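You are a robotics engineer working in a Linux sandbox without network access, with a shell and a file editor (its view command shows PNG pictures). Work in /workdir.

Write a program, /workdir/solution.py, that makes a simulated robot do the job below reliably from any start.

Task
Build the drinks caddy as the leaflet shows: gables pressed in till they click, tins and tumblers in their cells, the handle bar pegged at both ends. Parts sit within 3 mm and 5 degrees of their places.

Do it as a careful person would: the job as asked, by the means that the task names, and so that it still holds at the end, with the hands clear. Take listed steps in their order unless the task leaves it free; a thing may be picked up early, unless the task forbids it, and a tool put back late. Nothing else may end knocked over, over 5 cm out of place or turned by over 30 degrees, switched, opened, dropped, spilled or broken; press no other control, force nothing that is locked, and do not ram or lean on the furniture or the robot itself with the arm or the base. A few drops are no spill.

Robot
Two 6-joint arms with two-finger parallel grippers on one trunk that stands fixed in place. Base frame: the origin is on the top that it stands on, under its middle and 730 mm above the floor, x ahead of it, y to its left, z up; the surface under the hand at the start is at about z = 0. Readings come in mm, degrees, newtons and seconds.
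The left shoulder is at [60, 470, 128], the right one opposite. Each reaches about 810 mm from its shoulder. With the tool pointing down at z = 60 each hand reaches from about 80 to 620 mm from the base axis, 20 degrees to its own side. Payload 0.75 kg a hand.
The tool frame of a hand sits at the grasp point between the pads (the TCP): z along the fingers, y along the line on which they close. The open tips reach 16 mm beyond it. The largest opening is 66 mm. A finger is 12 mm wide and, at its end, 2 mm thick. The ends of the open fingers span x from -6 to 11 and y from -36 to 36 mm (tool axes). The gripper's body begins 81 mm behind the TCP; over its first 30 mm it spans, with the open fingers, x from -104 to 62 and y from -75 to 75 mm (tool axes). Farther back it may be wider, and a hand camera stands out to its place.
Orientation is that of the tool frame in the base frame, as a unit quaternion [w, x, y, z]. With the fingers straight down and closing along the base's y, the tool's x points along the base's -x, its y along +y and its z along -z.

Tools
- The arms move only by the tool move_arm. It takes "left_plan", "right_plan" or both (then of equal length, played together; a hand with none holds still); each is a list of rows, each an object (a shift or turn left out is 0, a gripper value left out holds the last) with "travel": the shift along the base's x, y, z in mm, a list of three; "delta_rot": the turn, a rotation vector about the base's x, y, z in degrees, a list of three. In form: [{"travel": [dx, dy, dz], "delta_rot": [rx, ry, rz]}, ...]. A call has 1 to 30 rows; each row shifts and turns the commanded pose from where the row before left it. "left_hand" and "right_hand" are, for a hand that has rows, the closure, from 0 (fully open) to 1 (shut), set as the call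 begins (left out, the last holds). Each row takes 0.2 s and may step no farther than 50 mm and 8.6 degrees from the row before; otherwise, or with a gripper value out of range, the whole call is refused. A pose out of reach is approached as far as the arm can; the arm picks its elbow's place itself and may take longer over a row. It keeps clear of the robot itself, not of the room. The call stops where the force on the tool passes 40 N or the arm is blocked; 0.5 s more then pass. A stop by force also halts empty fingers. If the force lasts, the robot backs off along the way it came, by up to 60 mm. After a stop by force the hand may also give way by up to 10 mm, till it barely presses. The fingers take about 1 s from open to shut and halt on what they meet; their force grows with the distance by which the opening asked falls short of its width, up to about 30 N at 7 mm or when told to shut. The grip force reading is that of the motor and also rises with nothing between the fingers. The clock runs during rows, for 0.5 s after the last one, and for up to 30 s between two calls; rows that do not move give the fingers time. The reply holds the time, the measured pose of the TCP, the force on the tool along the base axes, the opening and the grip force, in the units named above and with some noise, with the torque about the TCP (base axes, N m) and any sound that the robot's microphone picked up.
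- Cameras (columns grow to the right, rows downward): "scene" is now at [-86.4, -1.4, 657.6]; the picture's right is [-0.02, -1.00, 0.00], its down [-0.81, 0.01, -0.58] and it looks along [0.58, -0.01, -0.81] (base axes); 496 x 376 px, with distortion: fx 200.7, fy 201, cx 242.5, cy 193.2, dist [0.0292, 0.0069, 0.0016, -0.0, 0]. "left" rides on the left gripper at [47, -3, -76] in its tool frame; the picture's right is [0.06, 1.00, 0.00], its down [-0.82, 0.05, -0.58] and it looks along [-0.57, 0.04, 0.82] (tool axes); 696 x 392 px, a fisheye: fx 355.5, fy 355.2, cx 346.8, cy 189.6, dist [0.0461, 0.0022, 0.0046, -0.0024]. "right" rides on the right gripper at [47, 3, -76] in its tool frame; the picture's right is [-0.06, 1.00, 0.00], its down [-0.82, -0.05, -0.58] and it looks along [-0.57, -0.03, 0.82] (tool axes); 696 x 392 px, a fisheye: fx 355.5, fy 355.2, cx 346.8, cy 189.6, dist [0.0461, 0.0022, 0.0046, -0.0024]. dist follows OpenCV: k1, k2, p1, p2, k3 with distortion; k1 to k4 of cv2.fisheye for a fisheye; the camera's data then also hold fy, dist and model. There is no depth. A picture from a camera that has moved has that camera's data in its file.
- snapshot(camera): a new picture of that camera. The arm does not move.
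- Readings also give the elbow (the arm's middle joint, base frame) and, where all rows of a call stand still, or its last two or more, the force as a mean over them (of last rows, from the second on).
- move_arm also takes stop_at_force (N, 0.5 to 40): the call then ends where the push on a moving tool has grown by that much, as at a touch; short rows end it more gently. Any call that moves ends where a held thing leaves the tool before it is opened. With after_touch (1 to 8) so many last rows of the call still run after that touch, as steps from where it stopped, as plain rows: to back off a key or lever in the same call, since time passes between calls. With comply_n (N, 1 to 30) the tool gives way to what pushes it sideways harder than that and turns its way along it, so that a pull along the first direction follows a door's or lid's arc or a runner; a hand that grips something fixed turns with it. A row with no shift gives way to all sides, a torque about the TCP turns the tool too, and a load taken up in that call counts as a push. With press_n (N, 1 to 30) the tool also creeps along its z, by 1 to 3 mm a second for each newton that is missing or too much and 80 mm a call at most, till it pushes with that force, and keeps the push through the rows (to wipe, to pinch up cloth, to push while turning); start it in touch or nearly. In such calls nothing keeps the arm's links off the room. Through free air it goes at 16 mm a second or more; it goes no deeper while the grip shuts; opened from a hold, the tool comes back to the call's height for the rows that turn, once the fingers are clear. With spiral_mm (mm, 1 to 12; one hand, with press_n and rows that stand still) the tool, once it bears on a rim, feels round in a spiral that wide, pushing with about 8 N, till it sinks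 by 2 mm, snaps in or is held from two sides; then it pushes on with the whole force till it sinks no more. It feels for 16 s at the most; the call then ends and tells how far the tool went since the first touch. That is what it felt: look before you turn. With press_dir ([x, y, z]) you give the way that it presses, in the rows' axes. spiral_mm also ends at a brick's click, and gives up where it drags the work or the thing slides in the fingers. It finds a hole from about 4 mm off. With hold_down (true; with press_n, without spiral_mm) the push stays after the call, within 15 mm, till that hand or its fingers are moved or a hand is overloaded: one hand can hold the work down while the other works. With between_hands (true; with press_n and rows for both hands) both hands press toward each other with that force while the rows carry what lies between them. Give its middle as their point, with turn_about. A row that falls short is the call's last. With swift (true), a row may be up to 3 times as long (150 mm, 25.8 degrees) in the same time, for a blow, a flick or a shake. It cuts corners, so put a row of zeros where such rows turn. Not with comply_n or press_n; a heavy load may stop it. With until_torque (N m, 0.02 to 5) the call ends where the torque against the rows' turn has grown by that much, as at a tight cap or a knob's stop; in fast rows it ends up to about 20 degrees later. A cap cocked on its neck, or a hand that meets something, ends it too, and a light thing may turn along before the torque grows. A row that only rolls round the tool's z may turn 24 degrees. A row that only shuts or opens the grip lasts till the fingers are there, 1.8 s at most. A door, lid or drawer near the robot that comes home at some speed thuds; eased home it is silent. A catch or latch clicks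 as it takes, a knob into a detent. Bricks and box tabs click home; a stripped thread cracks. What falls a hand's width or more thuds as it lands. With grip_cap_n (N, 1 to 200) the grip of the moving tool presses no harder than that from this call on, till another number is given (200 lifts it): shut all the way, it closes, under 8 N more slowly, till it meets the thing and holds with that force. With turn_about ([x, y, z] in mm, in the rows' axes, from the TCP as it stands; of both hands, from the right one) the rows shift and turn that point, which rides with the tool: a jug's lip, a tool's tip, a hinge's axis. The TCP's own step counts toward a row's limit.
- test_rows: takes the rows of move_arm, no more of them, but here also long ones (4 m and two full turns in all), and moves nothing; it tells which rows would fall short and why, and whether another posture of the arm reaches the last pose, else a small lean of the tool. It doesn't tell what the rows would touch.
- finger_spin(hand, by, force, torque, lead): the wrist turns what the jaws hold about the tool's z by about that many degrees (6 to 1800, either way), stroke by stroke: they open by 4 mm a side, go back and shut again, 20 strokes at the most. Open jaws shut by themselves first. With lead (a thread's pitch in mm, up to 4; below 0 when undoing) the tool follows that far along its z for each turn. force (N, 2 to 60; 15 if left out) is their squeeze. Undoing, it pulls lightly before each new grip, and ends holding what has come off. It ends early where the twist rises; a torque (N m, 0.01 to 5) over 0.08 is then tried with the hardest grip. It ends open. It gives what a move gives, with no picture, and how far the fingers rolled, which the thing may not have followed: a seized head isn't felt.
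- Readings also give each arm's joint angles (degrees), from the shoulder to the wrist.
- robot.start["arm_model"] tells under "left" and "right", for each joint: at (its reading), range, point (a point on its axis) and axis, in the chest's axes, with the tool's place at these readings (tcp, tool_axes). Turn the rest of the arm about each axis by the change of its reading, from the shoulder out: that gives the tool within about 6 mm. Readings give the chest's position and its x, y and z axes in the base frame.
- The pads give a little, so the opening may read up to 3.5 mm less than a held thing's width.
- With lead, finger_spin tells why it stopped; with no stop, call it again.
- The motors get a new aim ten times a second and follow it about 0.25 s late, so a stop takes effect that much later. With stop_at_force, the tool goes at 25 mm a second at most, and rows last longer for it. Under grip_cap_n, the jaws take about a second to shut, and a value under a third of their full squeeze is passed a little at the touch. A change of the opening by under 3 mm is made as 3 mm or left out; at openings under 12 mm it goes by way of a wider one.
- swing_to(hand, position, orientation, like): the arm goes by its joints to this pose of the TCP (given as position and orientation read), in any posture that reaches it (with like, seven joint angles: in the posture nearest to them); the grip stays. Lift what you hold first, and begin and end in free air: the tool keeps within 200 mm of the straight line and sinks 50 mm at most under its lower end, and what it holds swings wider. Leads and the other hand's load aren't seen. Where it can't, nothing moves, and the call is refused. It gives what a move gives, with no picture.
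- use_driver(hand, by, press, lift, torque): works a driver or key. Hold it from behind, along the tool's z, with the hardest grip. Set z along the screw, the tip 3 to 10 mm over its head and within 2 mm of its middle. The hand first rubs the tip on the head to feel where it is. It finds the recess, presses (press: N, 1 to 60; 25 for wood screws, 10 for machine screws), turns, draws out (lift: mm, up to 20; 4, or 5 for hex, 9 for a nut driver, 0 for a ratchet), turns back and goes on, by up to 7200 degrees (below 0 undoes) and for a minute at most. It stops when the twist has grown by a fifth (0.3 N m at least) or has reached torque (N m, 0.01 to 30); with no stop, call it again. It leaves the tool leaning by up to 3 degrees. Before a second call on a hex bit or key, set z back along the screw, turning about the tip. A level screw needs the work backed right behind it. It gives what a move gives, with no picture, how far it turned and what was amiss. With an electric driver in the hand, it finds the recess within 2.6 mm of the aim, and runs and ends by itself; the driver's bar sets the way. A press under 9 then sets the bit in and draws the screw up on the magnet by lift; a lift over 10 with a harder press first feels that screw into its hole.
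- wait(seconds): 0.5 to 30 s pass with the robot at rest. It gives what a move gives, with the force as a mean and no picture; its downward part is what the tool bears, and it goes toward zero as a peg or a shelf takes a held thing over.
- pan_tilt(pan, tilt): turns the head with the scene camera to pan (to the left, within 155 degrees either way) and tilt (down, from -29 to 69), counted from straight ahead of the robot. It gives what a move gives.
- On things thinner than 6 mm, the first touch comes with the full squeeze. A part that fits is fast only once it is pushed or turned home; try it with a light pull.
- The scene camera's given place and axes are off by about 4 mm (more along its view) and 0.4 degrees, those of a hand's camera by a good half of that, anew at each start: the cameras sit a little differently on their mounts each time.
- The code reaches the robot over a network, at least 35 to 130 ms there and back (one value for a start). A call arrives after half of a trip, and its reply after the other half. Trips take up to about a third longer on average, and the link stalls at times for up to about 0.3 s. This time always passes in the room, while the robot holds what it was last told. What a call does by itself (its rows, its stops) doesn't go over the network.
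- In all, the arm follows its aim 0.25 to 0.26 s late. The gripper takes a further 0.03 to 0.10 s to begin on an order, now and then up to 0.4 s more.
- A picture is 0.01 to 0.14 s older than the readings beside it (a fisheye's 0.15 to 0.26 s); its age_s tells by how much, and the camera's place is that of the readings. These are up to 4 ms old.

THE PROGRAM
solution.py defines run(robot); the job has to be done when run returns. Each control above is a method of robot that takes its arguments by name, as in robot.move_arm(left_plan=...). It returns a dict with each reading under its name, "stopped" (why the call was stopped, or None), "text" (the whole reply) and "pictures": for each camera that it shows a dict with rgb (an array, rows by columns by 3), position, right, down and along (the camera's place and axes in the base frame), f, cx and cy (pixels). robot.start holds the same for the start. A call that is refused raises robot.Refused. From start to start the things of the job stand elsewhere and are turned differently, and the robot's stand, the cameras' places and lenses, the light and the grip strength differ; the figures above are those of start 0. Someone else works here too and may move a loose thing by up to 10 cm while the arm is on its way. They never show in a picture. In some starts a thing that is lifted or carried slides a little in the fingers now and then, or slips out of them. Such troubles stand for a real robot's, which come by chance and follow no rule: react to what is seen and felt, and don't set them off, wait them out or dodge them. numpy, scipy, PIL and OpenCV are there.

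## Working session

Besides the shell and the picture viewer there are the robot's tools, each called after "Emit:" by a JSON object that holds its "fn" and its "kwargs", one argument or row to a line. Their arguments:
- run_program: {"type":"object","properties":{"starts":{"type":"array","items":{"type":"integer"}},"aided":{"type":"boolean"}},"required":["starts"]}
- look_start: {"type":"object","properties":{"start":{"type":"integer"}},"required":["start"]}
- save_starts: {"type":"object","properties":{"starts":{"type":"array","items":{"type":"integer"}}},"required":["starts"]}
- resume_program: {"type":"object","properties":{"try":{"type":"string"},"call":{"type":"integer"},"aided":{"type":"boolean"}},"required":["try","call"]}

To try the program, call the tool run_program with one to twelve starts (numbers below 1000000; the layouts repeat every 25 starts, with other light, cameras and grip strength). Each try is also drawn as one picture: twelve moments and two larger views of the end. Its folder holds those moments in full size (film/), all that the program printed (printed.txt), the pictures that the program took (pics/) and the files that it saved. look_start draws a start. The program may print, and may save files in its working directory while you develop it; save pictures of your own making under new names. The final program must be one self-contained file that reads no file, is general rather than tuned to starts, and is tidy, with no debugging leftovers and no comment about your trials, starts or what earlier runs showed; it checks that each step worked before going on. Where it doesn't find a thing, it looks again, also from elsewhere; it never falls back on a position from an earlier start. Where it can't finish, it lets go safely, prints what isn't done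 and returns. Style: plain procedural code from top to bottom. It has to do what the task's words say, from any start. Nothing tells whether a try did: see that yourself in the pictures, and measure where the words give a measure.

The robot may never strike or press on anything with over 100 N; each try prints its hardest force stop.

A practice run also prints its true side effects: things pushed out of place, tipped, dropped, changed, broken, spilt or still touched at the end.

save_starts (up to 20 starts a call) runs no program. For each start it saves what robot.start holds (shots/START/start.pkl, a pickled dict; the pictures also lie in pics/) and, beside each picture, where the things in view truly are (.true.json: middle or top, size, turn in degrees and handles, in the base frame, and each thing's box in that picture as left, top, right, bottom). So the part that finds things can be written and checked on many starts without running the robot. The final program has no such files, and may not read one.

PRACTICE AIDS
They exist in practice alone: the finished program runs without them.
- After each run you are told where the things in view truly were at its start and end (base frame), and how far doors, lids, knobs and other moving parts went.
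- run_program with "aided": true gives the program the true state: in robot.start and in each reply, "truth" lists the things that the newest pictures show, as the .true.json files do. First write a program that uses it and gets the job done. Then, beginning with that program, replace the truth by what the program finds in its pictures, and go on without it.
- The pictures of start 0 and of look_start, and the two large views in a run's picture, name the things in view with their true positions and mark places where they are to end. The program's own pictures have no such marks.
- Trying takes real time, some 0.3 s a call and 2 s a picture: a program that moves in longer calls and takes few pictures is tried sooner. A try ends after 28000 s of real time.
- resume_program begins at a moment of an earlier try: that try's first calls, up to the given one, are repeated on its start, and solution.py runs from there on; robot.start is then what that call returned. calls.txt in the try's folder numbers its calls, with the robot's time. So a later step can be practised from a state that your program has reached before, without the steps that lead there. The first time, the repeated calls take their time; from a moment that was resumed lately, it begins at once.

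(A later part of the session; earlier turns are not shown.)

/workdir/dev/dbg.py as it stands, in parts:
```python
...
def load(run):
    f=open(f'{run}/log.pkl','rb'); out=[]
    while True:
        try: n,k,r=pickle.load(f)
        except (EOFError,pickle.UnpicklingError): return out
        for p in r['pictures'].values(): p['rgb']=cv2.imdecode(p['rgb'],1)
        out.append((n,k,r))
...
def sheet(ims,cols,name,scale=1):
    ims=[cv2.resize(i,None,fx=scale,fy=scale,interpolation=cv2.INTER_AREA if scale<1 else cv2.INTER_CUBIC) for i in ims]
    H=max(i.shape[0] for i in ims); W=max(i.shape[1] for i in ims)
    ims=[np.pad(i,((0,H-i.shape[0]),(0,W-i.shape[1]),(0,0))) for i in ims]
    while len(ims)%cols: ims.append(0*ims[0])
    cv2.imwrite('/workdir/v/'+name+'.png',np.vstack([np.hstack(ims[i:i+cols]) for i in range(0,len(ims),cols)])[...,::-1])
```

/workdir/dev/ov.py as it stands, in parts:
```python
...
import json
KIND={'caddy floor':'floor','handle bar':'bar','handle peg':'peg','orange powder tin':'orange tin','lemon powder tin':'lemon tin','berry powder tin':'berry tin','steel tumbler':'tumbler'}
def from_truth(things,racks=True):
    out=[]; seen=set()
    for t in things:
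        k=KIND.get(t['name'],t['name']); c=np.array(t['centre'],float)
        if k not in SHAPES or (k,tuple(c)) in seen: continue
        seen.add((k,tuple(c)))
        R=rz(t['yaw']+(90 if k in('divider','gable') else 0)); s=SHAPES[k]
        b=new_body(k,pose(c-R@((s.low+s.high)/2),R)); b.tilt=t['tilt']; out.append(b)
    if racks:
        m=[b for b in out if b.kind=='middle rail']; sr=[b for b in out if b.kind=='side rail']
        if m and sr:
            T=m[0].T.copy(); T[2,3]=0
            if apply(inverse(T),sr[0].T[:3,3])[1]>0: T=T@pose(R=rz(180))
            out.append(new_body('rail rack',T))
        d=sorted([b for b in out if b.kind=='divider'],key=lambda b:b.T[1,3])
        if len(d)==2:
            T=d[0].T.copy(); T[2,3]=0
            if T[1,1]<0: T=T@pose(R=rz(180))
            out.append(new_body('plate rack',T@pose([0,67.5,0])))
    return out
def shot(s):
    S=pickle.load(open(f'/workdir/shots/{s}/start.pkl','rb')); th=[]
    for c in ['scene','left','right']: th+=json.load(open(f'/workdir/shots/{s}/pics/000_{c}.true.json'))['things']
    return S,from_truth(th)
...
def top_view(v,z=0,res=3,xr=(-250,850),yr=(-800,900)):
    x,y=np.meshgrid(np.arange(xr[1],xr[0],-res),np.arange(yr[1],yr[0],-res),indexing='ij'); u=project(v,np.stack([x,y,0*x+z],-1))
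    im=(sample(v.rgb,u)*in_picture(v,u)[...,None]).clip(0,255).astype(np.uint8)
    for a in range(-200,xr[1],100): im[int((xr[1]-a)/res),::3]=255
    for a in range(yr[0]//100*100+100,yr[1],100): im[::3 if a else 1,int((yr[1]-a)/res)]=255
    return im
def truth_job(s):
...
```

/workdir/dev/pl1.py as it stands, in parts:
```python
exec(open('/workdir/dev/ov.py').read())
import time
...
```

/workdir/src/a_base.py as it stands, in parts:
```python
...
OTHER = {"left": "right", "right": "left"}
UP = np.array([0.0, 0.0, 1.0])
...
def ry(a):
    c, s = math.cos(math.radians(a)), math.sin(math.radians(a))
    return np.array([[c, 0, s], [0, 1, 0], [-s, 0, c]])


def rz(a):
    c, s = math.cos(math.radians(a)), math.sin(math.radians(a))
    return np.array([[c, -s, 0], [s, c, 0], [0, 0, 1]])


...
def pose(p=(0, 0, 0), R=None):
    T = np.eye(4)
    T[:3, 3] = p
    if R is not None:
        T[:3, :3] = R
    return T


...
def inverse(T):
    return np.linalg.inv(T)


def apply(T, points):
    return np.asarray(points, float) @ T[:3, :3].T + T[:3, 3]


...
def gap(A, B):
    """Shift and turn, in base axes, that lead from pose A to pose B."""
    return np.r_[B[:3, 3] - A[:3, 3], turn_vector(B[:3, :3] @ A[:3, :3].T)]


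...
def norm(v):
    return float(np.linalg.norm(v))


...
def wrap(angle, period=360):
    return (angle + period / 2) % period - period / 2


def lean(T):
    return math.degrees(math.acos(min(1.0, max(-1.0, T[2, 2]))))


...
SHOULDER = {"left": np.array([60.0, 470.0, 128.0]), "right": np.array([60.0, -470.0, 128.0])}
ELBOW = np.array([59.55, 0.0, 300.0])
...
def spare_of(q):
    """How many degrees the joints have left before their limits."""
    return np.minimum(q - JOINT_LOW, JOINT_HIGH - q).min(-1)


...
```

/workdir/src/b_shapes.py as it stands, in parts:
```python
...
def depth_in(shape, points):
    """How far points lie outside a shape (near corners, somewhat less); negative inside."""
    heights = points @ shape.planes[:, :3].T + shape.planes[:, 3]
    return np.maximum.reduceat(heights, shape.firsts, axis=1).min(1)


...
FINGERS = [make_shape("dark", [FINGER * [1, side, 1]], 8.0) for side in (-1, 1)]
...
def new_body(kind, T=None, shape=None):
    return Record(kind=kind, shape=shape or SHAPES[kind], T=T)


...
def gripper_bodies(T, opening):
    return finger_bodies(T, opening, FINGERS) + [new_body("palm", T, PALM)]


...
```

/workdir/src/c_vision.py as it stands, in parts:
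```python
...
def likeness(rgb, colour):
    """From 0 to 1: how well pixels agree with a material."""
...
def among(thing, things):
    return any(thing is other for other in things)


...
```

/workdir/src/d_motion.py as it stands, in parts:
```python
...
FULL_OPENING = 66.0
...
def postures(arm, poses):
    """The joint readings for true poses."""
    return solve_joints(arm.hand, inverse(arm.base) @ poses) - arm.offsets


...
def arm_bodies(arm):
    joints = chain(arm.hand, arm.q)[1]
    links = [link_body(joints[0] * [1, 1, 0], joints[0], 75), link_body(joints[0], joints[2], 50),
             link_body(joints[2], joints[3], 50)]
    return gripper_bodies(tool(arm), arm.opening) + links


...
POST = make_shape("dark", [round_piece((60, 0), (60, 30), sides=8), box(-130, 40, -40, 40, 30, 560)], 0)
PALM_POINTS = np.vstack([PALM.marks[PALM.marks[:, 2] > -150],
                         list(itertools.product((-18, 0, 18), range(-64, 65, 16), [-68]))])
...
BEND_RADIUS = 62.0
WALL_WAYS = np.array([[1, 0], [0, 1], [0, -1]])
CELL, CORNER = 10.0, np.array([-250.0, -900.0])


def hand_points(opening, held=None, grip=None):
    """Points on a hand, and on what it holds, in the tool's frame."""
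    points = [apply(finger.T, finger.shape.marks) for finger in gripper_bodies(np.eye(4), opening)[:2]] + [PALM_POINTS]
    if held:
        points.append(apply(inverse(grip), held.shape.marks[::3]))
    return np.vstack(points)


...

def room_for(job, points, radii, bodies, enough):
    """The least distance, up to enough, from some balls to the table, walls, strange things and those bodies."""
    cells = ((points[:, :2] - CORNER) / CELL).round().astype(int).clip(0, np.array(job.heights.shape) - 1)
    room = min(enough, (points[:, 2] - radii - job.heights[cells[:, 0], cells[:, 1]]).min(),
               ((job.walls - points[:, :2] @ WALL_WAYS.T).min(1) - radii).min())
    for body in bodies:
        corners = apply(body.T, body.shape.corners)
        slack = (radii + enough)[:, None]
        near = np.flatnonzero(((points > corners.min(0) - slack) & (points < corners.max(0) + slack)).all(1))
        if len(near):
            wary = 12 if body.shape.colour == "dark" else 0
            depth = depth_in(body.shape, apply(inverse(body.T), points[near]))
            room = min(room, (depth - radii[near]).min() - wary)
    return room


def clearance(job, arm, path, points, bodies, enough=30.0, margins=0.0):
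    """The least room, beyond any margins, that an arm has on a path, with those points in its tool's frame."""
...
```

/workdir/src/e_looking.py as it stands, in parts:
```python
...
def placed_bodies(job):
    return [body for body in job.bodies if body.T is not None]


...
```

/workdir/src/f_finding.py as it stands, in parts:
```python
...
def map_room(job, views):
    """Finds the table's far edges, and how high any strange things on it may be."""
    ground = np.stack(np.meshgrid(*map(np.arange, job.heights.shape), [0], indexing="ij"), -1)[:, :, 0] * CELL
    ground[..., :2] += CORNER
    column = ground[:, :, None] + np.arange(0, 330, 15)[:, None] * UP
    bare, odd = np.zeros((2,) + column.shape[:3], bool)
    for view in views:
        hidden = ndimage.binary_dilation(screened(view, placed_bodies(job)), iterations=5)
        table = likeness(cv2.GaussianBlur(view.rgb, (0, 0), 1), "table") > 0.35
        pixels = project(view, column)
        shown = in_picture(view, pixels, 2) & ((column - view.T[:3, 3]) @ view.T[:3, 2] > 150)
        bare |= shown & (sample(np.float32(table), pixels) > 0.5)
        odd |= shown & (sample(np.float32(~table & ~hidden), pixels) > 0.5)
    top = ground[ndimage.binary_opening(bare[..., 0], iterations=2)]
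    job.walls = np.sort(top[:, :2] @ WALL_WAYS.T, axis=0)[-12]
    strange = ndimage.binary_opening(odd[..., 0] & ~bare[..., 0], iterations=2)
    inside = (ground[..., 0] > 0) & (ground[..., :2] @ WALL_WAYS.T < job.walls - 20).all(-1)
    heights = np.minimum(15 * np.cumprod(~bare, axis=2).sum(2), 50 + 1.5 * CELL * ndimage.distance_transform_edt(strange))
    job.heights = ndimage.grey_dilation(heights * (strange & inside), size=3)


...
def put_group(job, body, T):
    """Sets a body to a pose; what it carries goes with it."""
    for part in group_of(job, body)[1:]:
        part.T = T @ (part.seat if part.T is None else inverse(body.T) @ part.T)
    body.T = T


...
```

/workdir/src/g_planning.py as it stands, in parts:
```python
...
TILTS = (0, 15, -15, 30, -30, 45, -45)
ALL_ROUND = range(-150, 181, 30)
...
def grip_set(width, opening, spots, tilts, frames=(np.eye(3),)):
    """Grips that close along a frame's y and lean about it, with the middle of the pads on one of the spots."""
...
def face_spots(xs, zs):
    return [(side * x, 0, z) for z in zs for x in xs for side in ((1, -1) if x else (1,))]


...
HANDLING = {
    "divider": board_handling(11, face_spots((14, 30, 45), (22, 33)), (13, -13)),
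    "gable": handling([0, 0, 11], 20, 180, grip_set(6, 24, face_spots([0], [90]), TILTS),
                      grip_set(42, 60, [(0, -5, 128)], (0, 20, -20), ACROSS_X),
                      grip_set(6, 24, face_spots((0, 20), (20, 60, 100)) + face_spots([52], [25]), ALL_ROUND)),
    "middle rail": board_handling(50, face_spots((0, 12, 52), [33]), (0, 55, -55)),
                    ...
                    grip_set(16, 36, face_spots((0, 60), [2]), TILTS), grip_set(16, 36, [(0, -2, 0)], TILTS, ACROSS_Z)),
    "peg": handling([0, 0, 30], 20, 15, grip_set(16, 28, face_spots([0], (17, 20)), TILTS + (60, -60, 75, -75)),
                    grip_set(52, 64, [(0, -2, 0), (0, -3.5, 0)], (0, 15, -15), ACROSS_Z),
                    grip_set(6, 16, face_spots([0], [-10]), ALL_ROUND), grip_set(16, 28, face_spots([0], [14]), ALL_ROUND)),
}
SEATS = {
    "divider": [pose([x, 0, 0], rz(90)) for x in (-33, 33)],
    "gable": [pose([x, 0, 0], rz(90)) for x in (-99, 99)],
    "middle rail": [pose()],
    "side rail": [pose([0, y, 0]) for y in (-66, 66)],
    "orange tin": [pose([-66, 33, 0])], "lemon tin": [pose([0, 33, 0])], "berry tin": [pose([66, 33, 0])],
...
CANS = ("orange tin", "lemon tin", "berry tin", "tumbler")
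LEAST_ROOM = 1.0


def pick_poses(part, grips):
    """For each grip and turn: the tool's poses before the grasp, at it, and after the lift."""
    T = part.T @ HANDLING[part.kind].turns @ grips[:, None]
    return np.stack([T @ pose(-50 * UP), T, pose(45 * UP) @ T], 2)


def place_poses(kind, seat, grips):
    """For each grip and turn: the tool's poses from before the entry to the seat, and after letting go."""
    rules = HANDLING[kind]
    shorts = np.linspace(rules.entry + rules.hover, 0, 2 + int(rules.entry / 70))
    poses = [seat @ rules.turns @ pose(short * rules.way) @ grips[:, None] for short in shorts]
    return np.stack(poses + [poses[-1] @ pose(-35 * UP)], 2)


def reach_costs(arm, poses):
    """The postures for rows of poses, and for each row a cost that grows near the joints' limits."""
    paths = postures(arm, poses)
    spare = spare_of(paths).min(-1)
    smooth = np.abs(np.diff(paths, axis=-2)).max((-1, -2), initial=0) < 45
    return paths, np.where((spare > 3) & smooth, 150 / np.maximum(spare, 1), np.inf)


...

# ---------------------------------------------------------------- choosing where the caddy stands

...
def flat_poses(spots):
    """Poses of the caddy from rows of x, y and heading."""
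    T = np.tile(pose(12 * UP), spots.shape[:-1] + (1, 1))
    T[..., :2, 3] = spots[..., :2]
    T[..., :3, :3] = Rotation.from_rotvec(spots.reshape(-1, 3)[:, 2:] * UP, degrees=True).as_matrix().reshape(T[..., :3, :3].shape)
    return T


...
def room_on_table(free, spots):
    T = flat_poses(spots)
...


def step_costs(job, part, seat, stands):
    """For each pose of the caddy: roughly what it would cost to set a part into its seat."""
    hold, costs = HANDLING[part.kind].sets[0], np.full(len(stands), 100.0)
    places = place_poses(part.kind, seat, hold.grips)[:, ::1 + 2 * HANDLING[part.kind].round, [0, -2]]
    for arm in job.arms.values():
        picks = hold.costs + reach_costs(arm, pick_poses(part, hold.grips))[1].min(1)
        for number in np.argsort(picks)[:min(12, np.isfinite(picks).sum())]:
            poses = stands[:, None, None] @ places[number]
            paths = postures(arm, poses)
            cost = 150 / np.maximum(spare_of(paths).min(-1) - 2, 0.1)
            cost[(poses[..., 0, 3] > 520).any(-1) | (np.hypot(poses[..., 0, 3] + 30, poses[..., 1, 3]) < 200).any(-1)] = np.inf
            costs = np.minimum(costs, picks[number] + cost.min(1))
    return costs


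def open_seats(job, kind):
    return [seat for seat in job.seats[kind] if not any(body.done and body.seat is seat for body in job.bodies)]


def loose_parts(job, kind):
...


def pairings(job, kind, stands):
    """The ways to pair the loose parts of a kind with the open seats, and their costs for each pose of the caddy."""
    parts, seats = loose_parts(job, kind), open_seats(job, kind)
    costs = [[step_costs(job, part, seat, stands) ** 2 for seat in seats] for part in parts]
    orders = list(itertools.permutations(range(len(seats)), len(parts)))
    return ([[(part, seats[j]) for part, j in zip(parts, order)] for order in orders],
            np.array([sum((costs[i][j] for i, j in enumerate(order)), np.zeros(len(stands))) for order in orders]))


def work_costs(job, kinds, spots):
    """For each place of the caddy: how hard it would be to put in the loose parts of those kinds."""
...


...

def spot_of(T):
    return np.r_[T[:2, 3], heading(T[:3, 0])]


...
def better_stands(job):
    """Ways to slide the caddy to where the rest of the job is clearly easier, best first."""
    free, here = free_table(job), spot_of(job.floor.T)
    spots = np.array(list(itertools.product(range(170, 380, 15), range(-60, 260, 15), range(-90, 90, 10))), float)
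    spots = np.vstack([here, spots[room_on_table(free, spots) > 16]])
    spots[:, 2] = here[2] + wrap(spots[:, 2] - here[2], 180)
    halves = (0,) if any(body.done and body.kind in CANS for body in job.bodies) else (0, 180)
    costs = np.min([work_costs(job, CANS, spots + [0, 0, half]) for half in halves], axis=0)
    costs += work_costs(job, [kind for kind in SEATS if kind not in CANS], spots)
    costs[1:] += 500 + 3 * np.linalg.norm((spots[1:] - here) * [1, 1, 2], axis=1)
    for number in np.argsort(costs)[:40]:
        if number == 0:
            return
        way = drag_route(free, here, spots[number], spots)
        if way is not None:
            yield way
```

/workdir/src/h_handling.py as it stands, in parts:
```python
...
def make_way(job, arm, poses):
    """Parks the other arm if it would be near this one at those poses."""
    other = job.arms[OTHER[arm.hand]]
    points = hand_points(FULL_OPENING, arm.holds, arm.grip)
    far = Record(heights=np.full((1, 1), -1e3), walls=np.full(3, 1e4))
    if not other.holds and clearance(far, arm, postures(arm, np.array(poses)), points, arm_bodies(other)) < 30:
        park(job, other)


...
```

View /workdir/v/w.png

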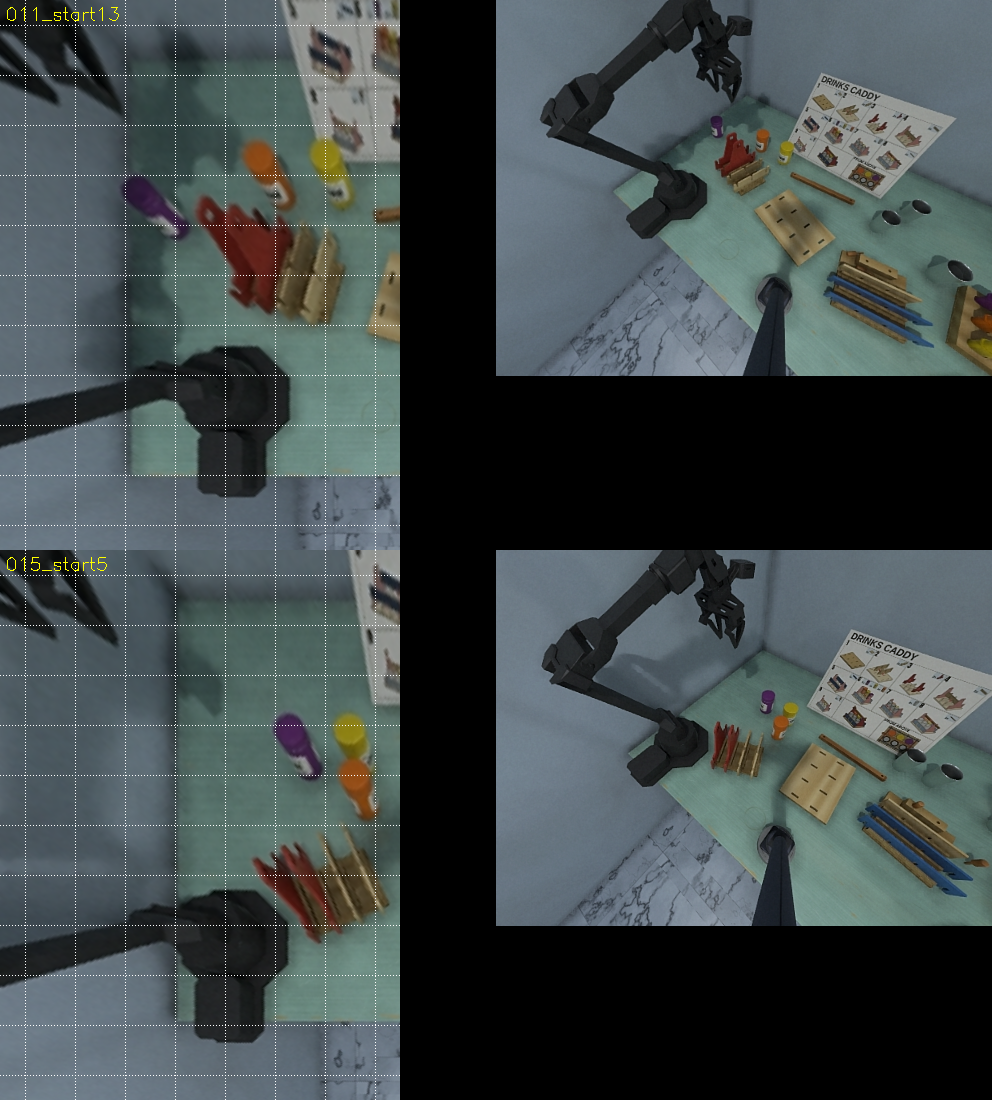

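```bash
cd /workdir && cat > dev/w1.py <<'E'
exec(open('/workdir/dev/ov.py').read())
ims=[]
for s in (5,13,0,12,16,3,1,7):
    job=truth_job(s); v=job.view
    m=likeness(cv2.GaussianBlur(v.rgb,(0,0),1),'table')>0.35
    v2=Record(**vars(v)); v2.rgb=v.rgb.copy(); v2.rgb[m,0]=200
    im=top_view(v2,0,3,(-250,850),(250,1000)); cv2.putText(im,'%d %d'%(s,job.walls[1]),(5,20),0,.6,(255,255,0),1); ims.append(im)
sheet(ims,4,'w')
E
python dev/w1.py
```

```text
(no output)
```

View /workdir/v/w.png

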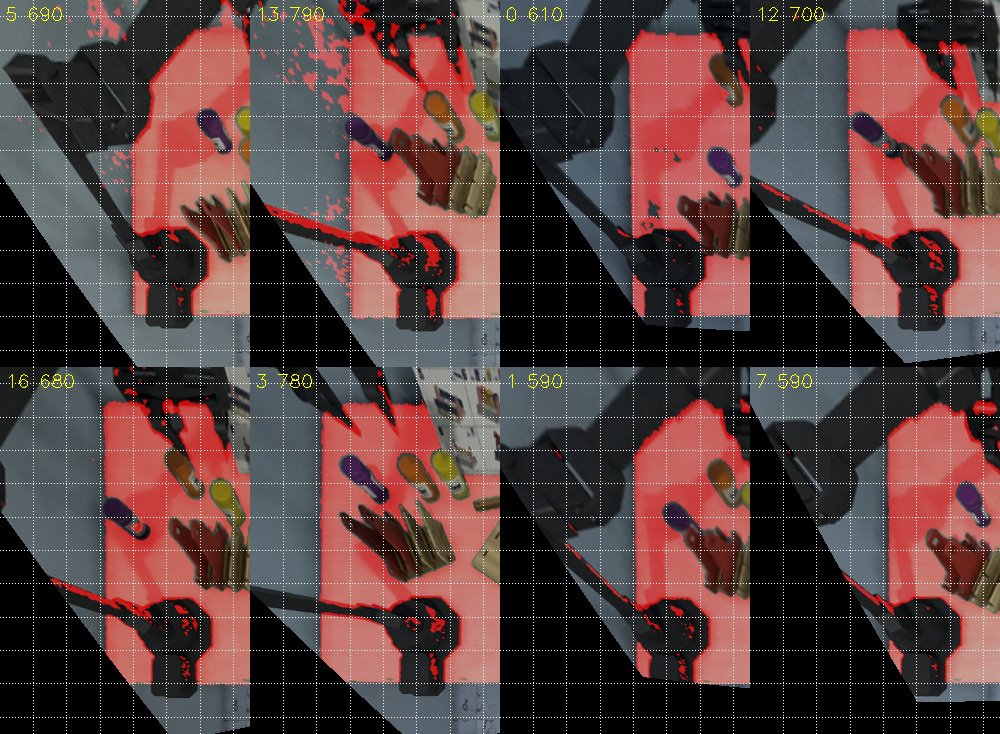

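```bash
cd /workdir && python - <<'E'
p='src/f_finding.py'; s=open(p).read()
s=s.replace("""    top = ground[ndimage.binary_opening(bare[..., 0], iterations=2)]
    job.walls = np.sort(top[:, :2] @ WALL_WAYS.T, axis=0)[-12]
""","""    top = ndimage.binary_opening(bare[..., 0], iterations=2)
    xs, ys = ground[top.sum(1) > 20, 0, 0], ground[0, top.sum(0) > 20, 1]
    job.walls = np.array([xs.max(initial=600), ys.max(initial=560), -ys.min(initial=-560)])
""")
open(p,'w').write(s)

p='src/g_planning.py'; s=open(p).read()
head=s[:s.index('def reach_costs')]
new='''def reach_costs(job, arm, poses):
    """The postures for rows of poses, and for each row a cost that grows near the joints' limits.

    It is infinite where the arm cannot get there, or would plainly meet a wall or the head's post."""
    paths = postures(arm, poses)
    spare = spare_of(paths).min(-1)
    swing, raised = np.radians(paths[..., 0]), np.radians(paths[..., 1])
    bend = SHOULDER[arm.hand][:2] + ELBOW[2] * np.sin(raised)[..., None] * np.stack([np.cos(swing), np.sin(swing)], -1)
    palm = poses[..., :2, 3:] + poses[..., :2, :3] @ PALM_CORNERS.T
    free = (bend @ WALL_WAYS.T < job.walls - BEND_RADIUS - 4).all(-1)
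    free &= ((palm[..., 0, :] > 60) | (np.abs(palm[..., 1, :]) > 60)).all(-1)
    smooth = np.abs(np.diff(paths, axis=-2)).max((-1, -2), initial=0) < 45
    return paths, np.where((spare > 3) & smooth & free.all(-1), 150 / np.maximum(spare - 1, 1), np.inf)


def best_row(job, arm, poses, points, bodies):
    """The cost and the number of the row of poses that is easiest to reach and leaves most room."""
    paths, costs = reach_costs(job, arm, poses)
    best = (np.inf, 0)
    for row in np.argsort(costs):
        if costs[row] >= best[0]:
            break
        room = clearance(job, arm, paths[row], points, bodies, 10)
        if room > LEAST_ROOM:
            best = min(best, (costs[row] + 60 / room - 6, row))
    return best


def fixed_obstacles(job, but):
    return [body for body in placed_bodies(job) if not among(body, but)] + [new_body("post", np.eye(4), POST)]


def fits_round(part, grip, opening):
    return depth_in(part.shape, apply(grip, hand_points(opening))).min() > LEAST_ROOM


def pick_choice(job, arm, part, hold, number, ignored=()):
    """How an arm would pick a part up with one of a set's grips, and at what cost."""
    grip, cost, row = hold.grips[number], np.inf, 0
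    if fits_round(part, grip, hold.opening):
        cost, row = best_row(job, arm, pick_poses(part, grip[None])[0], hand_points(hold.opening),
                             fixed_obstacles(job, [part, *ignored]))
    return Record(cost=cost + hold.costs[number], part=part, arm=arm, hold=hold, grip=grip, turn=HANDLING[part.kind].turns[row])


def place_choice(job, arm, part, seat, grip):
    """What it costs to set a part in with a grip, and how it is best turned in its seat."""
    rules = HANDLING[part.kind]
    cost, row = best_row(job, arm, place_poses(part.kind, job.floor.T @ seat, grip[None])[0],
                         hand_points(rules.sets[0].width + 4), fixed_obstacles(job, [part]))
    return Record(cost=cost, turn=rules.turns[row])


def cheapest(bounds, evaluate):
    """The cheapest of some choices, from lower bounds of their costs and a function for the whole; None if none will do."""
    best = Record(cost=np.inf)
    for bound, *choice in sorted(bounds, key=lambda item: item[0]):
        if bound >= best.cost:
            break
        best = min(best, evaluate(*choice), key=lambda found: found.cost)
    return best if best.cost < np.inf else None


def with_cost(choice, more):
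    return Record(**dict(vars(choice), cost=choice.cost + more))


def plan_direct(job, part, seat):
    """The best way for one arm to pick a part up and set it into a seat."""
    hold = HANDLING[part.kind].sets[0]
    picks, places = pick_poses(part, hold.grips), place_poses(part.kind, job.floor.T @ seat, hold.grips)

    def evaluate(arm, number):
        pick = pick_choice(job, arm, part, hold, number)
        return with_cost(pick, place_choice(job, arm, part, seat, pick.grip).cost if pick.cost < np.inf else 0)

    return cheapest([(cost, arm, number) for arm in job.arms.values() for number, cost in enumerate(
        hold.costs + reach_costs(job, arm, picks)[1].min(1) + reach_costs(job, arm, places)[1].min(1))], evaluate)


def finishing_costs(job, arm, part, seat):
    """For each set of grips: what is left to do once an arm holds a part with each of them."""
    sets = HANDLING[part.kind].sets
    costs = [hold.costs + 2 * HANDOVER_COST for hold in sets]
    for number, grip in enumerate(sets[0].grips):
        costs[0][number] = sets[0].costs[number] + min(2 * HANDOVER_COST, place_choice(job, arm, part, seat, grip).cost)
    return costs


def taking_over(part, giver_hold, giver_grip, costs):
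    """The best grip for the other hand on a held part, given the costs of each set's grips."""
    rules = HANDLING[part.kind]
    giver = [body for back in (0, 35) for body in gripper_bodies(giver_grip @ pose(-back * UP), giver_hold.width + 6)]
    giver += gripper_bodies(giver_grip, giver_hold.width)[:2]

    def evaluate(hold, number, turn, cost):
        grip, room = turn @ hold.grips[number], 0
        if fits_round(part, grip, hold.opening):
            points = np.vstack([apply(grip, hand_points(opening)) for opening in (hold.opening, hold.width)]
                               + [apply(grip, hand_points(hold.opening) - 40 * UP)])
            room = min(12, min(depth_in(body.shape, apply(inverse(body.T), points)).min() for body in giver))
        return Record(cost=cost + 120 / room - 10 if room > 2.5 else np.inf, hold=hold, grip=hold.grips[number], turn=turn)

    bounds = []
    for hold, set_costs in zip(rules.sets, costs):
        for (number, cost), turn in itertools.product(enumerate(set_costs), rules.turns[::1 + rules.round]):
            facing = (turn @ hold.grips[number])[:3, 2] @ giver_grip[:3, 2]
            if facing < 0.55:
                bounds.append((cost + 15 * facing + 15, hold, number, turn, cost + 15 * facing + 15))
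    return cheapest(sorted(bounds, key=lambda item: item[0])[:60], evaluate)


def plan_handover(job, part, seat):
    """The best way to pick a part up so that the other arm can take it over."""
    rules, bounds = HANDLING[part.kind], []
    for arm in job.arms.values():
        picks = [hold.costs + reach_costs(job, arm, pick_poses(part, hold.grips))[1].min(1) for hold in rules.sets]
        if min(costs.min() for costs in picks) < np.inf:
            rest = finishing_costs(job, job.arms[OTHER[arm.hand]], part, seat)
            bounds += [(cost + rest[0].min() + HANDOVER_COST, arm, hold, number, rest)
                       for hold, costs in zip(rules.sets, picks) for number, cost in enumerate(costs)]

    def evaluate(arm, hold, number, rest):
        pick = pick_choice(job, arm, part, hold, number)
        over = taking_over(part, hold, pick.grip, rest) if pick.cost < np.inf else None
        return with_cost(pick, HANDOVER_COST + over.cost if over else np.inf)

    return cheapest(bounds, evaluate)


def plan_transfer(job, part, seat):
    """The best arm, grip and turn for picking up a part that is to go into a seat; None if there is none."""
    plan = plan_direct(job, part, seat)
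    if plan is None or plan.cost > HANDOVER_COST + 30:
        plan = min(filter(None, (plan, plan_handover(job, part, seat))), key=lambda plan: plan.cost, default=None)
    if plan:
        plan.seat = seat
    return plan


def plan_meeting(job, giver, taker, taker_grip):
    """The pose of a held part at which both arms are at ease while it changes hands; None if there is none."""
    part, bodies = giver.holds, fixed_obstacles(job, [giver.holds])
    random = np.random.default_rng(4)
    T = np.tile(np.eye(4), (6000, 1, 1))
    T[:, :3, :3] = Rotation.from_quat(random.normal(size=(len(T), 4))).as_matrix()
    middles = random.uniform([240, -120, 150], [460, 200, 280], (len(T), 3))
    T[:, :3, 3] = middles - T[:, :3, :3] @ (giver.grip + taker_grip)[:3, 3] / 2
    rows = [np.stack([T @ grip, T @ grip @ pose(-50 * UP)], 1) for grip in (giver.grip, taker_grip)]
    (giving, costs), (taking, more) = (reach_costs(job, arm, poses) for arm, poses in zip((giver, taker), rows))
    over_caddy = (np.abs(apply(inverse(job.floor.T), middles)[:, :2]) < [140, 105]).all(1)
    costs = costs + more + 0.05 * middles[:, 2] + 8 * over_caddy + 0.02 * np.abs(giving[:, 0] - giver.q).max(1)
    for row in np.argsort(costs)[:min(80, np.isfinite(costs).sum())]:
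        links = arm_bodies(Record(**dict(vars(giver), q=giving[row, 0])))[3:]
        if min(clearance(job, giver, giving[row], hand_points(giver.opening, part, giver.grip), bodies),
               clearance(job, taker, taking[row], hand_points(FULL_OPENING), bodies + links)) >= job.margin + 5:
            return T[row]
    return None


'''
rest=s[s.index('# ---------------------------------------------------------------- choosing where the caddy stands'):]
a=rest.index('def step_costs'); b=rest.index('def open_seats')
rest=rest[:a]+'''def stand_picks(job, part):
    """For each arm: the cost of picking a part up with each of its first grips, once the parts before it are gone."""
    kinds, hold = list(SEATS), HANDLING[part.kind].sets[0]
    gone = [body for body in job.bodies if body.kind in kinds[:kinds.index(part.kind) + 1] or body is job.floor]
    return [np.array([pick_choice(job, arm, part, hold, number, gone).cost for number in range(len(hold.grips))])
            for arm in job.arms.values()]


def stand_places(job, kind, seat, stands):
    """For each arm, pose of the caddy and first grip: roughly what it costs to set a part into a seat."""
    rules, kinds = HANDLING[kind], list(SEATS)
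    rows = place_poses(kind, seat, rules.sets[0].grips)[:, ::1 + 2 * rules.round]
    built = [new_body(other, T) for other in kinds[:kinds.index(kind) + 1] for T in SEATS[other] if norm(gap(T, seat)[:3]) > 1]
    points = hand_points(rules.sets[0].width + 4)
    costs = np.full((2, len(stands), len(rows)), np.inf)
    for number, row in itertools.product(range(len(rows)), range(rows.shape[1])):
        balls = np.vstack([apply(T, points) for T in rows[number, row]])
        if room_for(NOWHERE, balls, np.zeros(len(balls)), built, 2 * LEAST_ROOM) > LEAST_ROOM:
            for arm, arm_costs in zip(job.arms.values(), costs):
                found = reach_costs(job, arm, stands[:, None] @ rows[number, row, [0, -2]])[1]
                arm_costs[:, number] = np.minimum(arm_costs[:, number], found)
    return costs


'''+rest[b:]
a=rest.index('def pairings'); b=rest.index('def spot_of')
rest=rest[:a]+'''def work_costs(job, kind, stands):
    """For each pose of the caddy: how hard it would be to put in the loose parts of a kind."""
    parts, seats, hold = loose_parts(job, kind), open_seats(job, kind), HANDLING[kind].sets[0]
    if not seats:
        return np.zeros(len(stands))
    places = [stand_places(job, kind, seat, stands) for seat in seats]
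    costs = np.array([[np.minimum(HANDOVER_COST + 25 + (place + hold.costs).min((0, 2)), 250) for place in places]] * len(seats))
    for i, part in enumerate(parts):
        picks = np.array(stand_picks(job, part))
        costs[i] = np.minimum(costs[i], [(place + picks[:, None]).min((0, 2)) for place in places])
    return np.min([sum(costs[i, j] ** 2 for i, j in enumerate(order)) for order in itertools.permutations(range(len(seats)))], axis=0)


def next_transfer(job, kind):
    """The plan for the part of a kind that is best put in next; None if there is none."""
    parts, seats = loose_parts(job, kind), open_seats(job, kind)
    plans = [[plan_transfer(job, part, seat) for seat in seats] for part in parts]
    orders = [[plans[i][j] for i, j in enumerate(order)] for order in itertools.permutations(range(len(seats)), len(parts))]
    best = min(orders, key=lambda order: sum(plan.cost if plan else 200 for plan in order), default=[])
    return min(filter(None, best), key=lambda plan: plan.cost, default=None)


'''+rest[b:]
a=rest.index('    spots = np.array(list(itertools.product(range(170'); b=rest.index('    costs[1:] += 500')
rest=rest[:a]+'''    spots = np.array(list(itertools.product(range(190, 360, 20), range(-60, 260, 20), range(-90, 90, 10))), float)
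    spots = np.vstack([here, spots[room_on_table(free, spots) > 16]])
    spots[:, 2] = here[2] + wrap(spots[:, 2] - here[2], 180)
    halves = (0,) if any(body.done and body.kind in CANS for body in job.bodies) else (0, 180)
    costs = np.min([sum(work_costs(job, kind, flat_poses(spots + [0, 0, half])) for kind in CANS) for half in halves], axis=0)
    costs += sum(work_costs(job, kind, flat_poses(spots)) for kind in SEATS if kind not in CANS)
'''+rest[b:]
head=head.replace("LEAST_ROOM = 1.0\n","LEAST_ROOM = 1.0\nHANDOVER_COST = 40.0\nPALM_CORNERS = np.array([[0, -77, -70], [0, 77, -70], [0, -77, -118], [0, 77, -118], [64, 0, -80], [-106, 0, -82], [-106, 0, -138]])\n")
open(p,'w').write(head+new+rest)
p='src/d_motion.py'; s=open(p).read()
s=s.replace("CELL, CORNER = 10.0, np.array([-250.0, -900.0])\n","CELL, CORNER = 10.0, np.array([-250.0, -900.0])\nNOWHERE = Record(heights=np.full((1, 1), -1e3), walls=np.full(3, 1e4))\n")
s=s.replace("""def hand_points(opening, held=None, grip=None):
    \"\"\"Points on a hand, and on what it holds, in the tool's frame.\"\"\"
    points = [apply(finger.T, finger.shape.marks) for finger in gripper_bodies(np.eye(4), opening)[:2]] + [PALM_POINTS]
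""","""def hand_points(opening, held=None, grip=None):
    \"\"\"Points on a hand, and on what it holds, in the tool's frame.\"\"\"
    points = [finger.marks + [0, side * opening / 2, 0] for side, finger in zip((-1, 1), FINGERS)] + [PALM_POINTS]
""")
open(p,'w').write(s)
p='src/h_handling.py'; s=open(p).read()
s=s.replace("    far = Record(heights=np.full((1, 1), -1e3), walls=np.full(3, 1e4))\n","").replace("clearance(far,","clearance(NOWHERE,")
open(p,'w').write(s)
E
cat > dev/pl2.py <<'E'
exec(open('/workdir/dev/ov.py').read())
import time
def fix_pegs(job,s):
    th=[]
    for c in ['scene','left','right']: th+=json.load(open(f'/workdir/shots/{s}/pics/000_{c}.true.json'))['things']
    pegs={tuple(t['centre']):t for t in th if t['name']=='handle peg'}
    for b,t in zip([b for b in job.bodies if b.kind=='peg'],pegs.values()):
        R=np.eye(3)
        if t['tilt']>60: R=job.racks[1].T[:3,:3]@ry(90)
        b.T=pose(t['centre'],R)
        if t['tilt']>60:
            l=apply(inverse(job.racks[1].T),b.T[:3,3]); l[2]=18
            if -91<l[1]<0: l[1]=-22.5 if l[1]>-45 else -67.5
            elif 0<l[1]<37: l[1]=23
            b.T=pose(apply(job.racks[1].T,l),R)
for s in map(int,sys.argv[1:]):
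    job=truth_job(s); fix_pegs(job,s); out=[]; t=time.time(); first=True
    for kind in ('divider','divider','gable','gable','middle rail','side rail','side rail')+CANS+('tumbler','tumbler','bar','peg','peg'):
        if kind=='orange tin':
            c=[sum(work_costs(job,k,(job.floor.T@pose(R=rz(h)))[None])[0] for k in CANS) for h in (0,180)]
            if c[1]<c[0]:
                for k in CANS: job.seats[k]=[pose(R=rz(180))@T for T in SEATS[k]]
        t1=time.time(); plan=next_transfer(job,kind)
        if plan is None:
            out.append(kind[:2]+':NONE'); plan=Record(part=loose_parts(job,kind)[0],seat=open_seats(job,kind)[0])
        else:
            direct=plan.hold is HANDLING[kind].sets[0] and place_choice(job,plan.arm,plan.part,plan.seat,plan.grip).cost<60
            tag=''
            if not direct:
                tk=job.arms[OTHER[plan.arm.hand]]
                ov=taking_over(plan.part,plan.hold,plan.grip,finishing_costs(job,tk,plan.part,plan.seat))
                plan.arm.holds,plan.arm.grip=plan.part,plan.grip
                m=plan_meeting(job,plan.arm,tk,ov.turn@ov.grip) if ov else None; plan.arm.holds=None
                tag='H%d>%d%s'%([h is plan.hold for h in HANDLING[kind].sets].index(True),[h is ov.hold for h in HANDLING[kind].sets].index(True),'' if m is not None else '!') if ov else 'H?'
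            out.append('%s:%s%.0f%s'%(kind[:2],plan.arm.hand[0].upper(),plan.cost,tag))
        part=plan.part; part.done=True; part.base=job.floor; part.seat=plan.seat; part.T=job.floor.T@plan.seat
        if first:
            first=False; t1=time.time(); way=next(better_stands(job),None); out.append('[%s>%s %.0fs]'%(spot_of(job.floor.T).round(),None if way is None else way[-1].round(),time.time()-t1))
            if way is not None: put_group(job,job.floor,flat_poses(way[-1:])[0])
    print(s,' '.join(out),'%.0fs'%(time.time()-t),flush=True)
E
export OMP_NUM_THREADS=1 OPENBLAS_NUM_THREADS=1; (python dev/pl2.py 0 5 & python dev/pl2.py 3 13; wait)
```

```text
3 di:L10 [[ 261.  191. -124.]>[ 230.  140. -190.] 4s] di:L28 ga:L13 ga:L8 mi:L39 si:L23 si:L24 or:L10 le:L7 be:L11 tu:R20 tu:L20 tu:R30 ba:L39 pe:L29 pe:L35 10s
0 di:L11 [[196.  36. 177.]>[250.  40. 250.] 3s] di:L26 ga:L23 ga:L114H2>0 mi:R30 si:R18 si:R18 or:L12 le:L8 be:L10 tu:R14 tu:R20 tu:R22 ba:L44 pe:R35 pe:NONE 14s
5 di:L12 [[263.   2.   1.]>[250. -20. -30.] 3s] di:L26 ga:L24 ga:L27 mi:R25 si:R11 si:R20 or:L11 le:L10 be:L14 tu:R8 tu:R14 tu:R17 ba:R162H0>2 pe:R30 pe:R30 9s
13 di:L10 [[ 235.   75. -107.]>[ 210.   60. -120.] 4s] di:L31 ga:L13 ga:L8 mi:R33 si:R15 si:R24 or:L11 le:L8 be:L10 tu:R14 tu:R20 tu:R25 ba:L39 pe:L102H2>0 pe:NONE 17s
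```

```bash
cd /workdir && python - <<'E'
p='src/g_planning.py'; s=open(p).read()
s=s.replace("""    palm = poses[..., :2, 3:] + poses[..., :2, :3] @ PALM_CORNERS.T
    free = (bend @ WALL_WAYS.T < job.walls - BEND_RADIUS - 4).all(-1)
    free &= ((palm[..., 0, :] > 60) | (np.abs(palm[..., 1, :]) > 60)).all(-1)
""","""    palm = poses[..., None, :3, 3] + PALM_CORNERS @ np.swapaxes(poses[..., :3, :3], -1, -2)
    free = (bend @ WALL_WAYS.T < job.walls - BEND_RADIUS - 4).all(-1)
    free &= (((palm[..., 0] > 60) | (np.abs(palm[..., 1]) > 60)) & (above_ground(job, palm) > 5)).all(-1)
""").replace("or would plainly meet a wall or the head's post.","or would plainly meet the room or the head's post.")
s=s.replace("[[0, -77, -70], [0, 77, -70], [0, -77, -118], [0, 77, -118], [64, 0, -80], [-106, 0, -82], [-106, 0, -138]]","[[0, -77, -70], [0, 77, -70], [64, 0, -80], [-106, 0, -82], [-106, 0, -138], [0, 0, -200], [0, 0, 0]]")
open(p,'w').write(s)
p='src/d_motion.py'; s=open(p).read()
s=s.replace("""def room_for(job, points, radii, bodies, enough):""","""def above_ground(job, points):
    \"\"\"How high points lie above the table and the strange things on it.\"\"\"
    cells = ((points[..., :2] - CORNER) / CELL).round().astype(int).clip(0, np.array(job.heights.shape) - 1)
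    return points[..., 2] - job.heights[cells[..., 0], cells[..., 1]]


def room_for(job, points, radii, bodies, enough):""")
s=s.replace("""    cells = ((points[:, :2] - CORNER) / CELL).round().astype(int).clip(0, np.array(job.heights.shape) - 1)
    room = min(enough, (points[:, 2] - radii - job.heights[cells[:, 0], cells[:, 1]]).min(),
               ((job.walls - points[:, :2] @ WALL_WAYS.T).min(1) - radii).min())
""","""    to_walls = (job.walls - points[:, :2] @ WALL_WAYS.T).min(1)
    room = min(enough, (np.minimum(above_ground(job, points), to_walls) - radii).min())
""")
open(p,'w').write(s)
E
cat > dev/pl3.py <<'E'
exec(open('/workdir/dev/pl2.py').read().split('for s in map')[0])
job=truth_job(0); fix_pegs(job,0)
for b in job.bodies:
    if b.kind in SEATS and b.kind!='peg': b.T=None
job.floor.T=flat_poses(np.array([[250,40,70.]]))[0]
part=[b for b in job.bodies if b.kind=='peg' and lean(b.T)>60][0]
print(apply(inverse(job.racks[1].T),part.T[:3,3]))
for hi,hold in enumerate(HANDLING['peg'].sets):
    for arm in job.arms.values():
        c=np.array([pick_choice(job,arm,part,hold,n).cost for n in range(len(hold.grips))]); print(hi,arm.hand,c.round())
        for n in np.flatnonzero(np.isfinite(c))[:3]:
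            rest=finishing_costs(job,job.arms[OTHER[arm.hand]],part,SEATS['peg'][1]); o=taking_over(part,hold,hold.grips[n],rest); print('  ',n,o and (o.cost,o.hold.width,o.grip[:3,2]))
print(rest[0].round())
E
python dev/pl3.py
```

```text
[-16.86  23.    18.  ]
0 left [inf inf inf inf inf inf inf inf inf inf inf inf inf inf inf inf inf inf inf inf inf inf]
0 right [inf inf inf inf inf inf inf inf inf inf inf inf inf inf inf inf inf inf inf inf inf inf]
1 left [inf inf inf inf inf inf inf inf inf inf inf inf]
1 right [inf inf inf inf inf inf 35. inf 50. inf 42. inf]
   6 None
   8 None
   10 None
2 left [inf inf inf inf inf inf inf inf inf inf inf inf]
2 right [inf inf inf inf inf inf inf inf inf inf inf inf]
3 left [inf inf inf inf inf inf inf inf inf inf inf inf]
3 right [inf inf inf inf inf inf inf inf inf inf inf inf]
[ 5.  8.  8. 12. 12. 16. 16. 21. 21. 22. 22.  6.  9.  9. 13. 13. 18. 18. 22. 22. 23. 23.]
```

```bash
cd /workdir && python - <<'E'
p='src/g_planning.py'; s=open(p).read()
a=s.index('def taking_over'); b=s.index('def plan_handover')
s=s[:a]+'''def taking_over(part, giver_hold, giver_grip, costs):
    """The best grip for the other hand on a held part, given the costs of each set's grips; None if there is none."""
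    rules = HANDLING[part.kind]
    giver = gripper_bodies(giver_grip, giver_hold.width)
    giver += [body for back in (0, 15, 30) for body in gripper_bodies(giver_grip @ pose(-back * UP), giver_hold.width + 6)[:2]]
    turns, bounds = rules.turns[::1 + rules.round], []

    def rooms(points, grips):
        points = (points @ np.swapaxes(grips[..., :3, :3], -1, -2) + grips[..., None, :3, 3]).reshape(-1, 3)
        depths = np.min([depth_in(body.shape, apply(inverse(body.T), points)) for body in giver], axis=0)
        return depths.reshape(grips.shape[:-2] + (-1,)).min(-1)

    def evaluate(hold, number, turn, cost):
        grip, points = turn @ hold.grips[number], hand_points(hold.opening)
        points = np.vstack([points, points - 20 * UP, points - 40 * UP, hand_points(hold.width)])
        room = min(12, rooms(points, grip)) if fits_round(part, grip, hold.opening) else 0
        return Record(cost=cost + 60 / room - 5 if room > 2.5 else np.inf, hold=hold, grip=hold.grips[number], turn=turn)

    for hold, set_costs in zip(rules.sets, costs):
        grips = turns @ hold.grips[:, None]
        totals = set_costs[:, None] + 8 * (1 + grips[..., :3, 2] @ giver_grip[:3, 2])
        for number, row in np.argwhere(rooms(hand_points(hold.opening)[::9], grips) > 2.5):
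            bounds.append((totals[number, row], hold, number, turns[row], totals[number, row]))
    return cheapest(bounds, evaluate)


'''+s[b:]
s=s.replace("""grip_set(16, 28, face_spots([0], (17, 20)), TILTS + (60, -60, 75, -75)),""","""grip_set(16, 28, face_spots([0], (17, 20, 13)), TILTS + (60, -60, 90, -90)),""")
s=s.replace("""grip_set(6, 16, face_spots([0], [-10]), ALL_ROUND), grip_set(16, 28, face_spots([0], [14]), ALL_ROUND)),""","""grip_set(6, 16, face_spots([0], [-10]), ALL_ROUND)),""")
open(p,'w').write(s)
E
export OMP_NUM_THREADS=1 OPENBLAS_NUM_THREADS=1; (python dev/pl2.py $(seq 0 12) > v/a.txt 2>&1 & python dev/pl2.py $(seq 13 24) > v/b.txt 2>&1; wait); cat v/a.txt v/b.txt | sed -e 's/  */ /g' -e 's/\.\([] ]\)/\1/g'
```

```text
0 di:L11 [[196 36 177]>[250 40 250] 3s] di:L26 ga:L23 ga:L103H2>0 mi:R30 si:R18 si:R18 or:L12 le:L8 be:L10 tu:R14 tu:R20 tu:R22 ba:L44 pe:R35 pe:R135H1>0 16s
1 di:L11 [[ 256 7 -158]>[ 210 0 -120] 4s] di:L28 ga:L21 ga:L108H2>0 mi:R26 si:R13 si:R13 or:L11 le:L8 be:L11 tu:R9 tu:R13 tu:R22 ba:L41 pe:R30 pe:R35 11s
2 di:L10 [[283 25 -92]>[ 230 0 -160] 4s] di:L31 ga:L15 ga:L26 mi:R25 si:R11 si:R18 or:L11 le:L9 be:L12 tu:R9 tu:R16 tu:R23 ba:L155H0>2 pe:R30 pe:R37 12s
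3 di:L10 [[ 261 191 -124]>[ 230 140 -190] 4s] di:L28 ga:L13 ga:L8 mi:L39 si:L23 si:L24 or:L10 le:L7 be:L11 tu:R20 tu:L20 tu:R30 ba:L39 pe:L29 pe:L35 11s
4 di:L11 [[259 29 92]>[230 40 70] 4s] di:L35 ga:L13 ga:L13 mi:R28 si:R15 si:R17 or:L11 le:L8 be:L10 tu:R14 tu:R19 tu:R20 ba:L41 pe:R34 pe:R138H1>0 16s
5 di:L12 [[263 2 1]>[250 -20 -30] 4s] di:L26 ga:L24 ga:L27 mi:R25 si:R11 si:R20 or:L11 le:L10 be:L14 tu:R8 tu:R14 tu:R17 ba:R155H0>2 pe:R30 pe:R30 11s
6 di:L11 [[ 232 62 -164]>[ 190 60 -250] 4s] di:L27 ga:L13 ga:L11 mi:R29 si:R27 si:R45 or:L10 le:L8 be:L12 tu:R15 tu:R18 tu:R31 ba:R38 pe:R33 pe:R60 15s
7 di:L11 [[194 34 171]>[230 20 250] 4s] di:L27 ga:L19 ga:L65 mi:R27 si:R13 si:R14 or:L11 le:L9 be:L10 tu:R12 tu:R14 tu:R24 ba:L39 pe:R35 pe:R135H1>0 15s
8 di:L10 [[242 28 -12]>[230 20 30] 4s] di:L32 ga:L19 ga:L108H2>0 mi:R27 si:R12 si:R26 or:L11 le:L8 be:L11 tu:R9 tu:R13 tu:R20 ba:R155H0>2 pe:R31 pe:R46 12s
9 di:L12 [[218 201 40]>[190 140 -10] 3s] di:L28 ga:L14 ga:L14 mi:L39 si:L22 si:L23 or:L10 le:L7 be:L10 tu:L10 tu:R33 tu:R35 ba:L39 pe:L67 pe:R142H1>0 17s
10 di:L11 [[261 24 -84]>[230 -20 -30] 4s] di:L27 ga:L20 ga:L24 mi:R25 si:R12 si:R17 or:L11 le:L9 be:L14 tu:R8 tu:R13 tu:R16 ba:L157H0>2 pe:R30 pe:R49 11s
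11 di:L13 [[ 178 -13 -103]>[ 190 0 -120] 3s] di:L28 ga:L20 ga:L108H2>0 mi:R35 si:R12 si:R36 or:L15 le:L8 be:L10 tu:R9 tu:R14 tu:R21 ba:L98H1>0 pe:R29 pe:R37 12s
12 di:L11 [[317 87 -1]>[190 100 60] 3s] di:L28 ga:L13 ga:L8 mi:R41 si:R25 si:L49 or:L11 le:L7 be:L10 tu:R17 tu:R25 tu:R29 ba:L39 pe:R61 pe:R124H2>0 16s
13 di:L10 [[ 235 75 -107]>[ 210 60 -120] 4s] di:L31 ga:L13 ga:L8 mi:R33 si:R15 si:R24 or:L11 le:L8 be:L10 tu:R14 tu:R20 tu:R25 ba:L39 pe:L96H2>0 pe:R137H1>0 18s
14 di:L10 [[ 239 158 -177]>[ 210 80 -130] 4s] di:L29 ga:L13 ga:L8 mi:R40 si:R17 si:R33 or:L11 le:L7 be:L10 tu:R15 tu:R21 tu:R22 ba:L39 pe:R33 pe:R139H1>0 15s
15 di:L10 [[224 24 -4]>[210 20 60] 4s] di:L28 ga:L13 ga:L18 mi:R26 si:R13 si:R15 or:L11 le:L8 be:L10 tu:R10 tu:R15 tu:R23 ba:L39 pe:R34 pe:R35 11s
16 di:L10 [[231 72 178]>[230 40 160] 4s] di:L27 ga:L14 ga:L11 mi:R27 si:R11 si:L49 or:L11 le:L8 be:L11 tu:R11 tu:R18 tu:R19 ba:L151H1>0 pe:R60 pe:R60 12s
17 di:L10 [[222 101 139]>[230 40 70] 5s] di:L32 ga:L14 ga:L14 mi:R28 si:R15 si:R16 or:L11 le:L8 be:L10 tu:R14 tu:R20 tu:R21 ba:L38 pe:R35 pe:R100H2>0 16s
18 di:L12 [[ 285 -4 -105]>None 5s] di:L26 ga:L21 ga:L24 mi:R27 si:R13 si:R16 or:L14 le:L9 be:L11 tu:R14 tu:R20 tu:R21 ba:R42 pe:R35 pe:R40 11s
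19 di:L11 [[ 223 91 -117]>[ 210 40 -120] 4s] di:L34 ga:L14 ga:L11 mi:R27 si:R14 si:R20 or:L11 le:L8 be:L10 tu:R13 tu:R14 tu:R24 ba:L38 pe:R34 pe:L36 12s
20 di:L11 [[222 67 96]>None 3s] di:L28 ga:L13 ga:L11 mi:R39 si:R17 si:R27 or:L10 le:L9 be:L11 tu:R14 tu:R15 tu:L21 ba:R40 pe:R34 pe:L51 11s
21 di:L11 [[247 -10 -97]>[ 230 0 -120] 4s] di:L29 ga:L22 ga:L97H2>0 mi:R30 si:R13 si:R13 or:L14 le:L9 be:L11 tu:R9 tu:R14 tu:R23 ba:R42 pe:R31 pe:R102H2>0 15s
22 di:L11 [[284 -22 -83]>[ 230 -20 -150] 3s] di:L29 ga:L19 ga:L20 mi:R26 si:R13 si:R14 or:L11 le:L13 be:L12 tu:R8 tu:R13 tu:R19 ba:L155H0>2 pe:R29 pe:R32 12s
23 di:L10 [[271 31 -74]>[230 -20 -30] 4s] di:L28 ga:L15 ga:L24 mi:R26 si:R11 si:R17 or:L11 le:L9 be:L13 tu:R8 tu:R13 tu:R17 ba:L155H0>2 pe:R30 pe:R41 12s
24 di:L11 [[260 -1 -10]>[230 -40 20] 4s] di:L29 ga:L20 ga:L97H2>0 mi:R31 si:R10 si:R13 or:L11 le:L10 be:L12 tu:R8 tu:R13 tu:R17 ba:L155H0>2 pe:R27 pe:R29 13s
```

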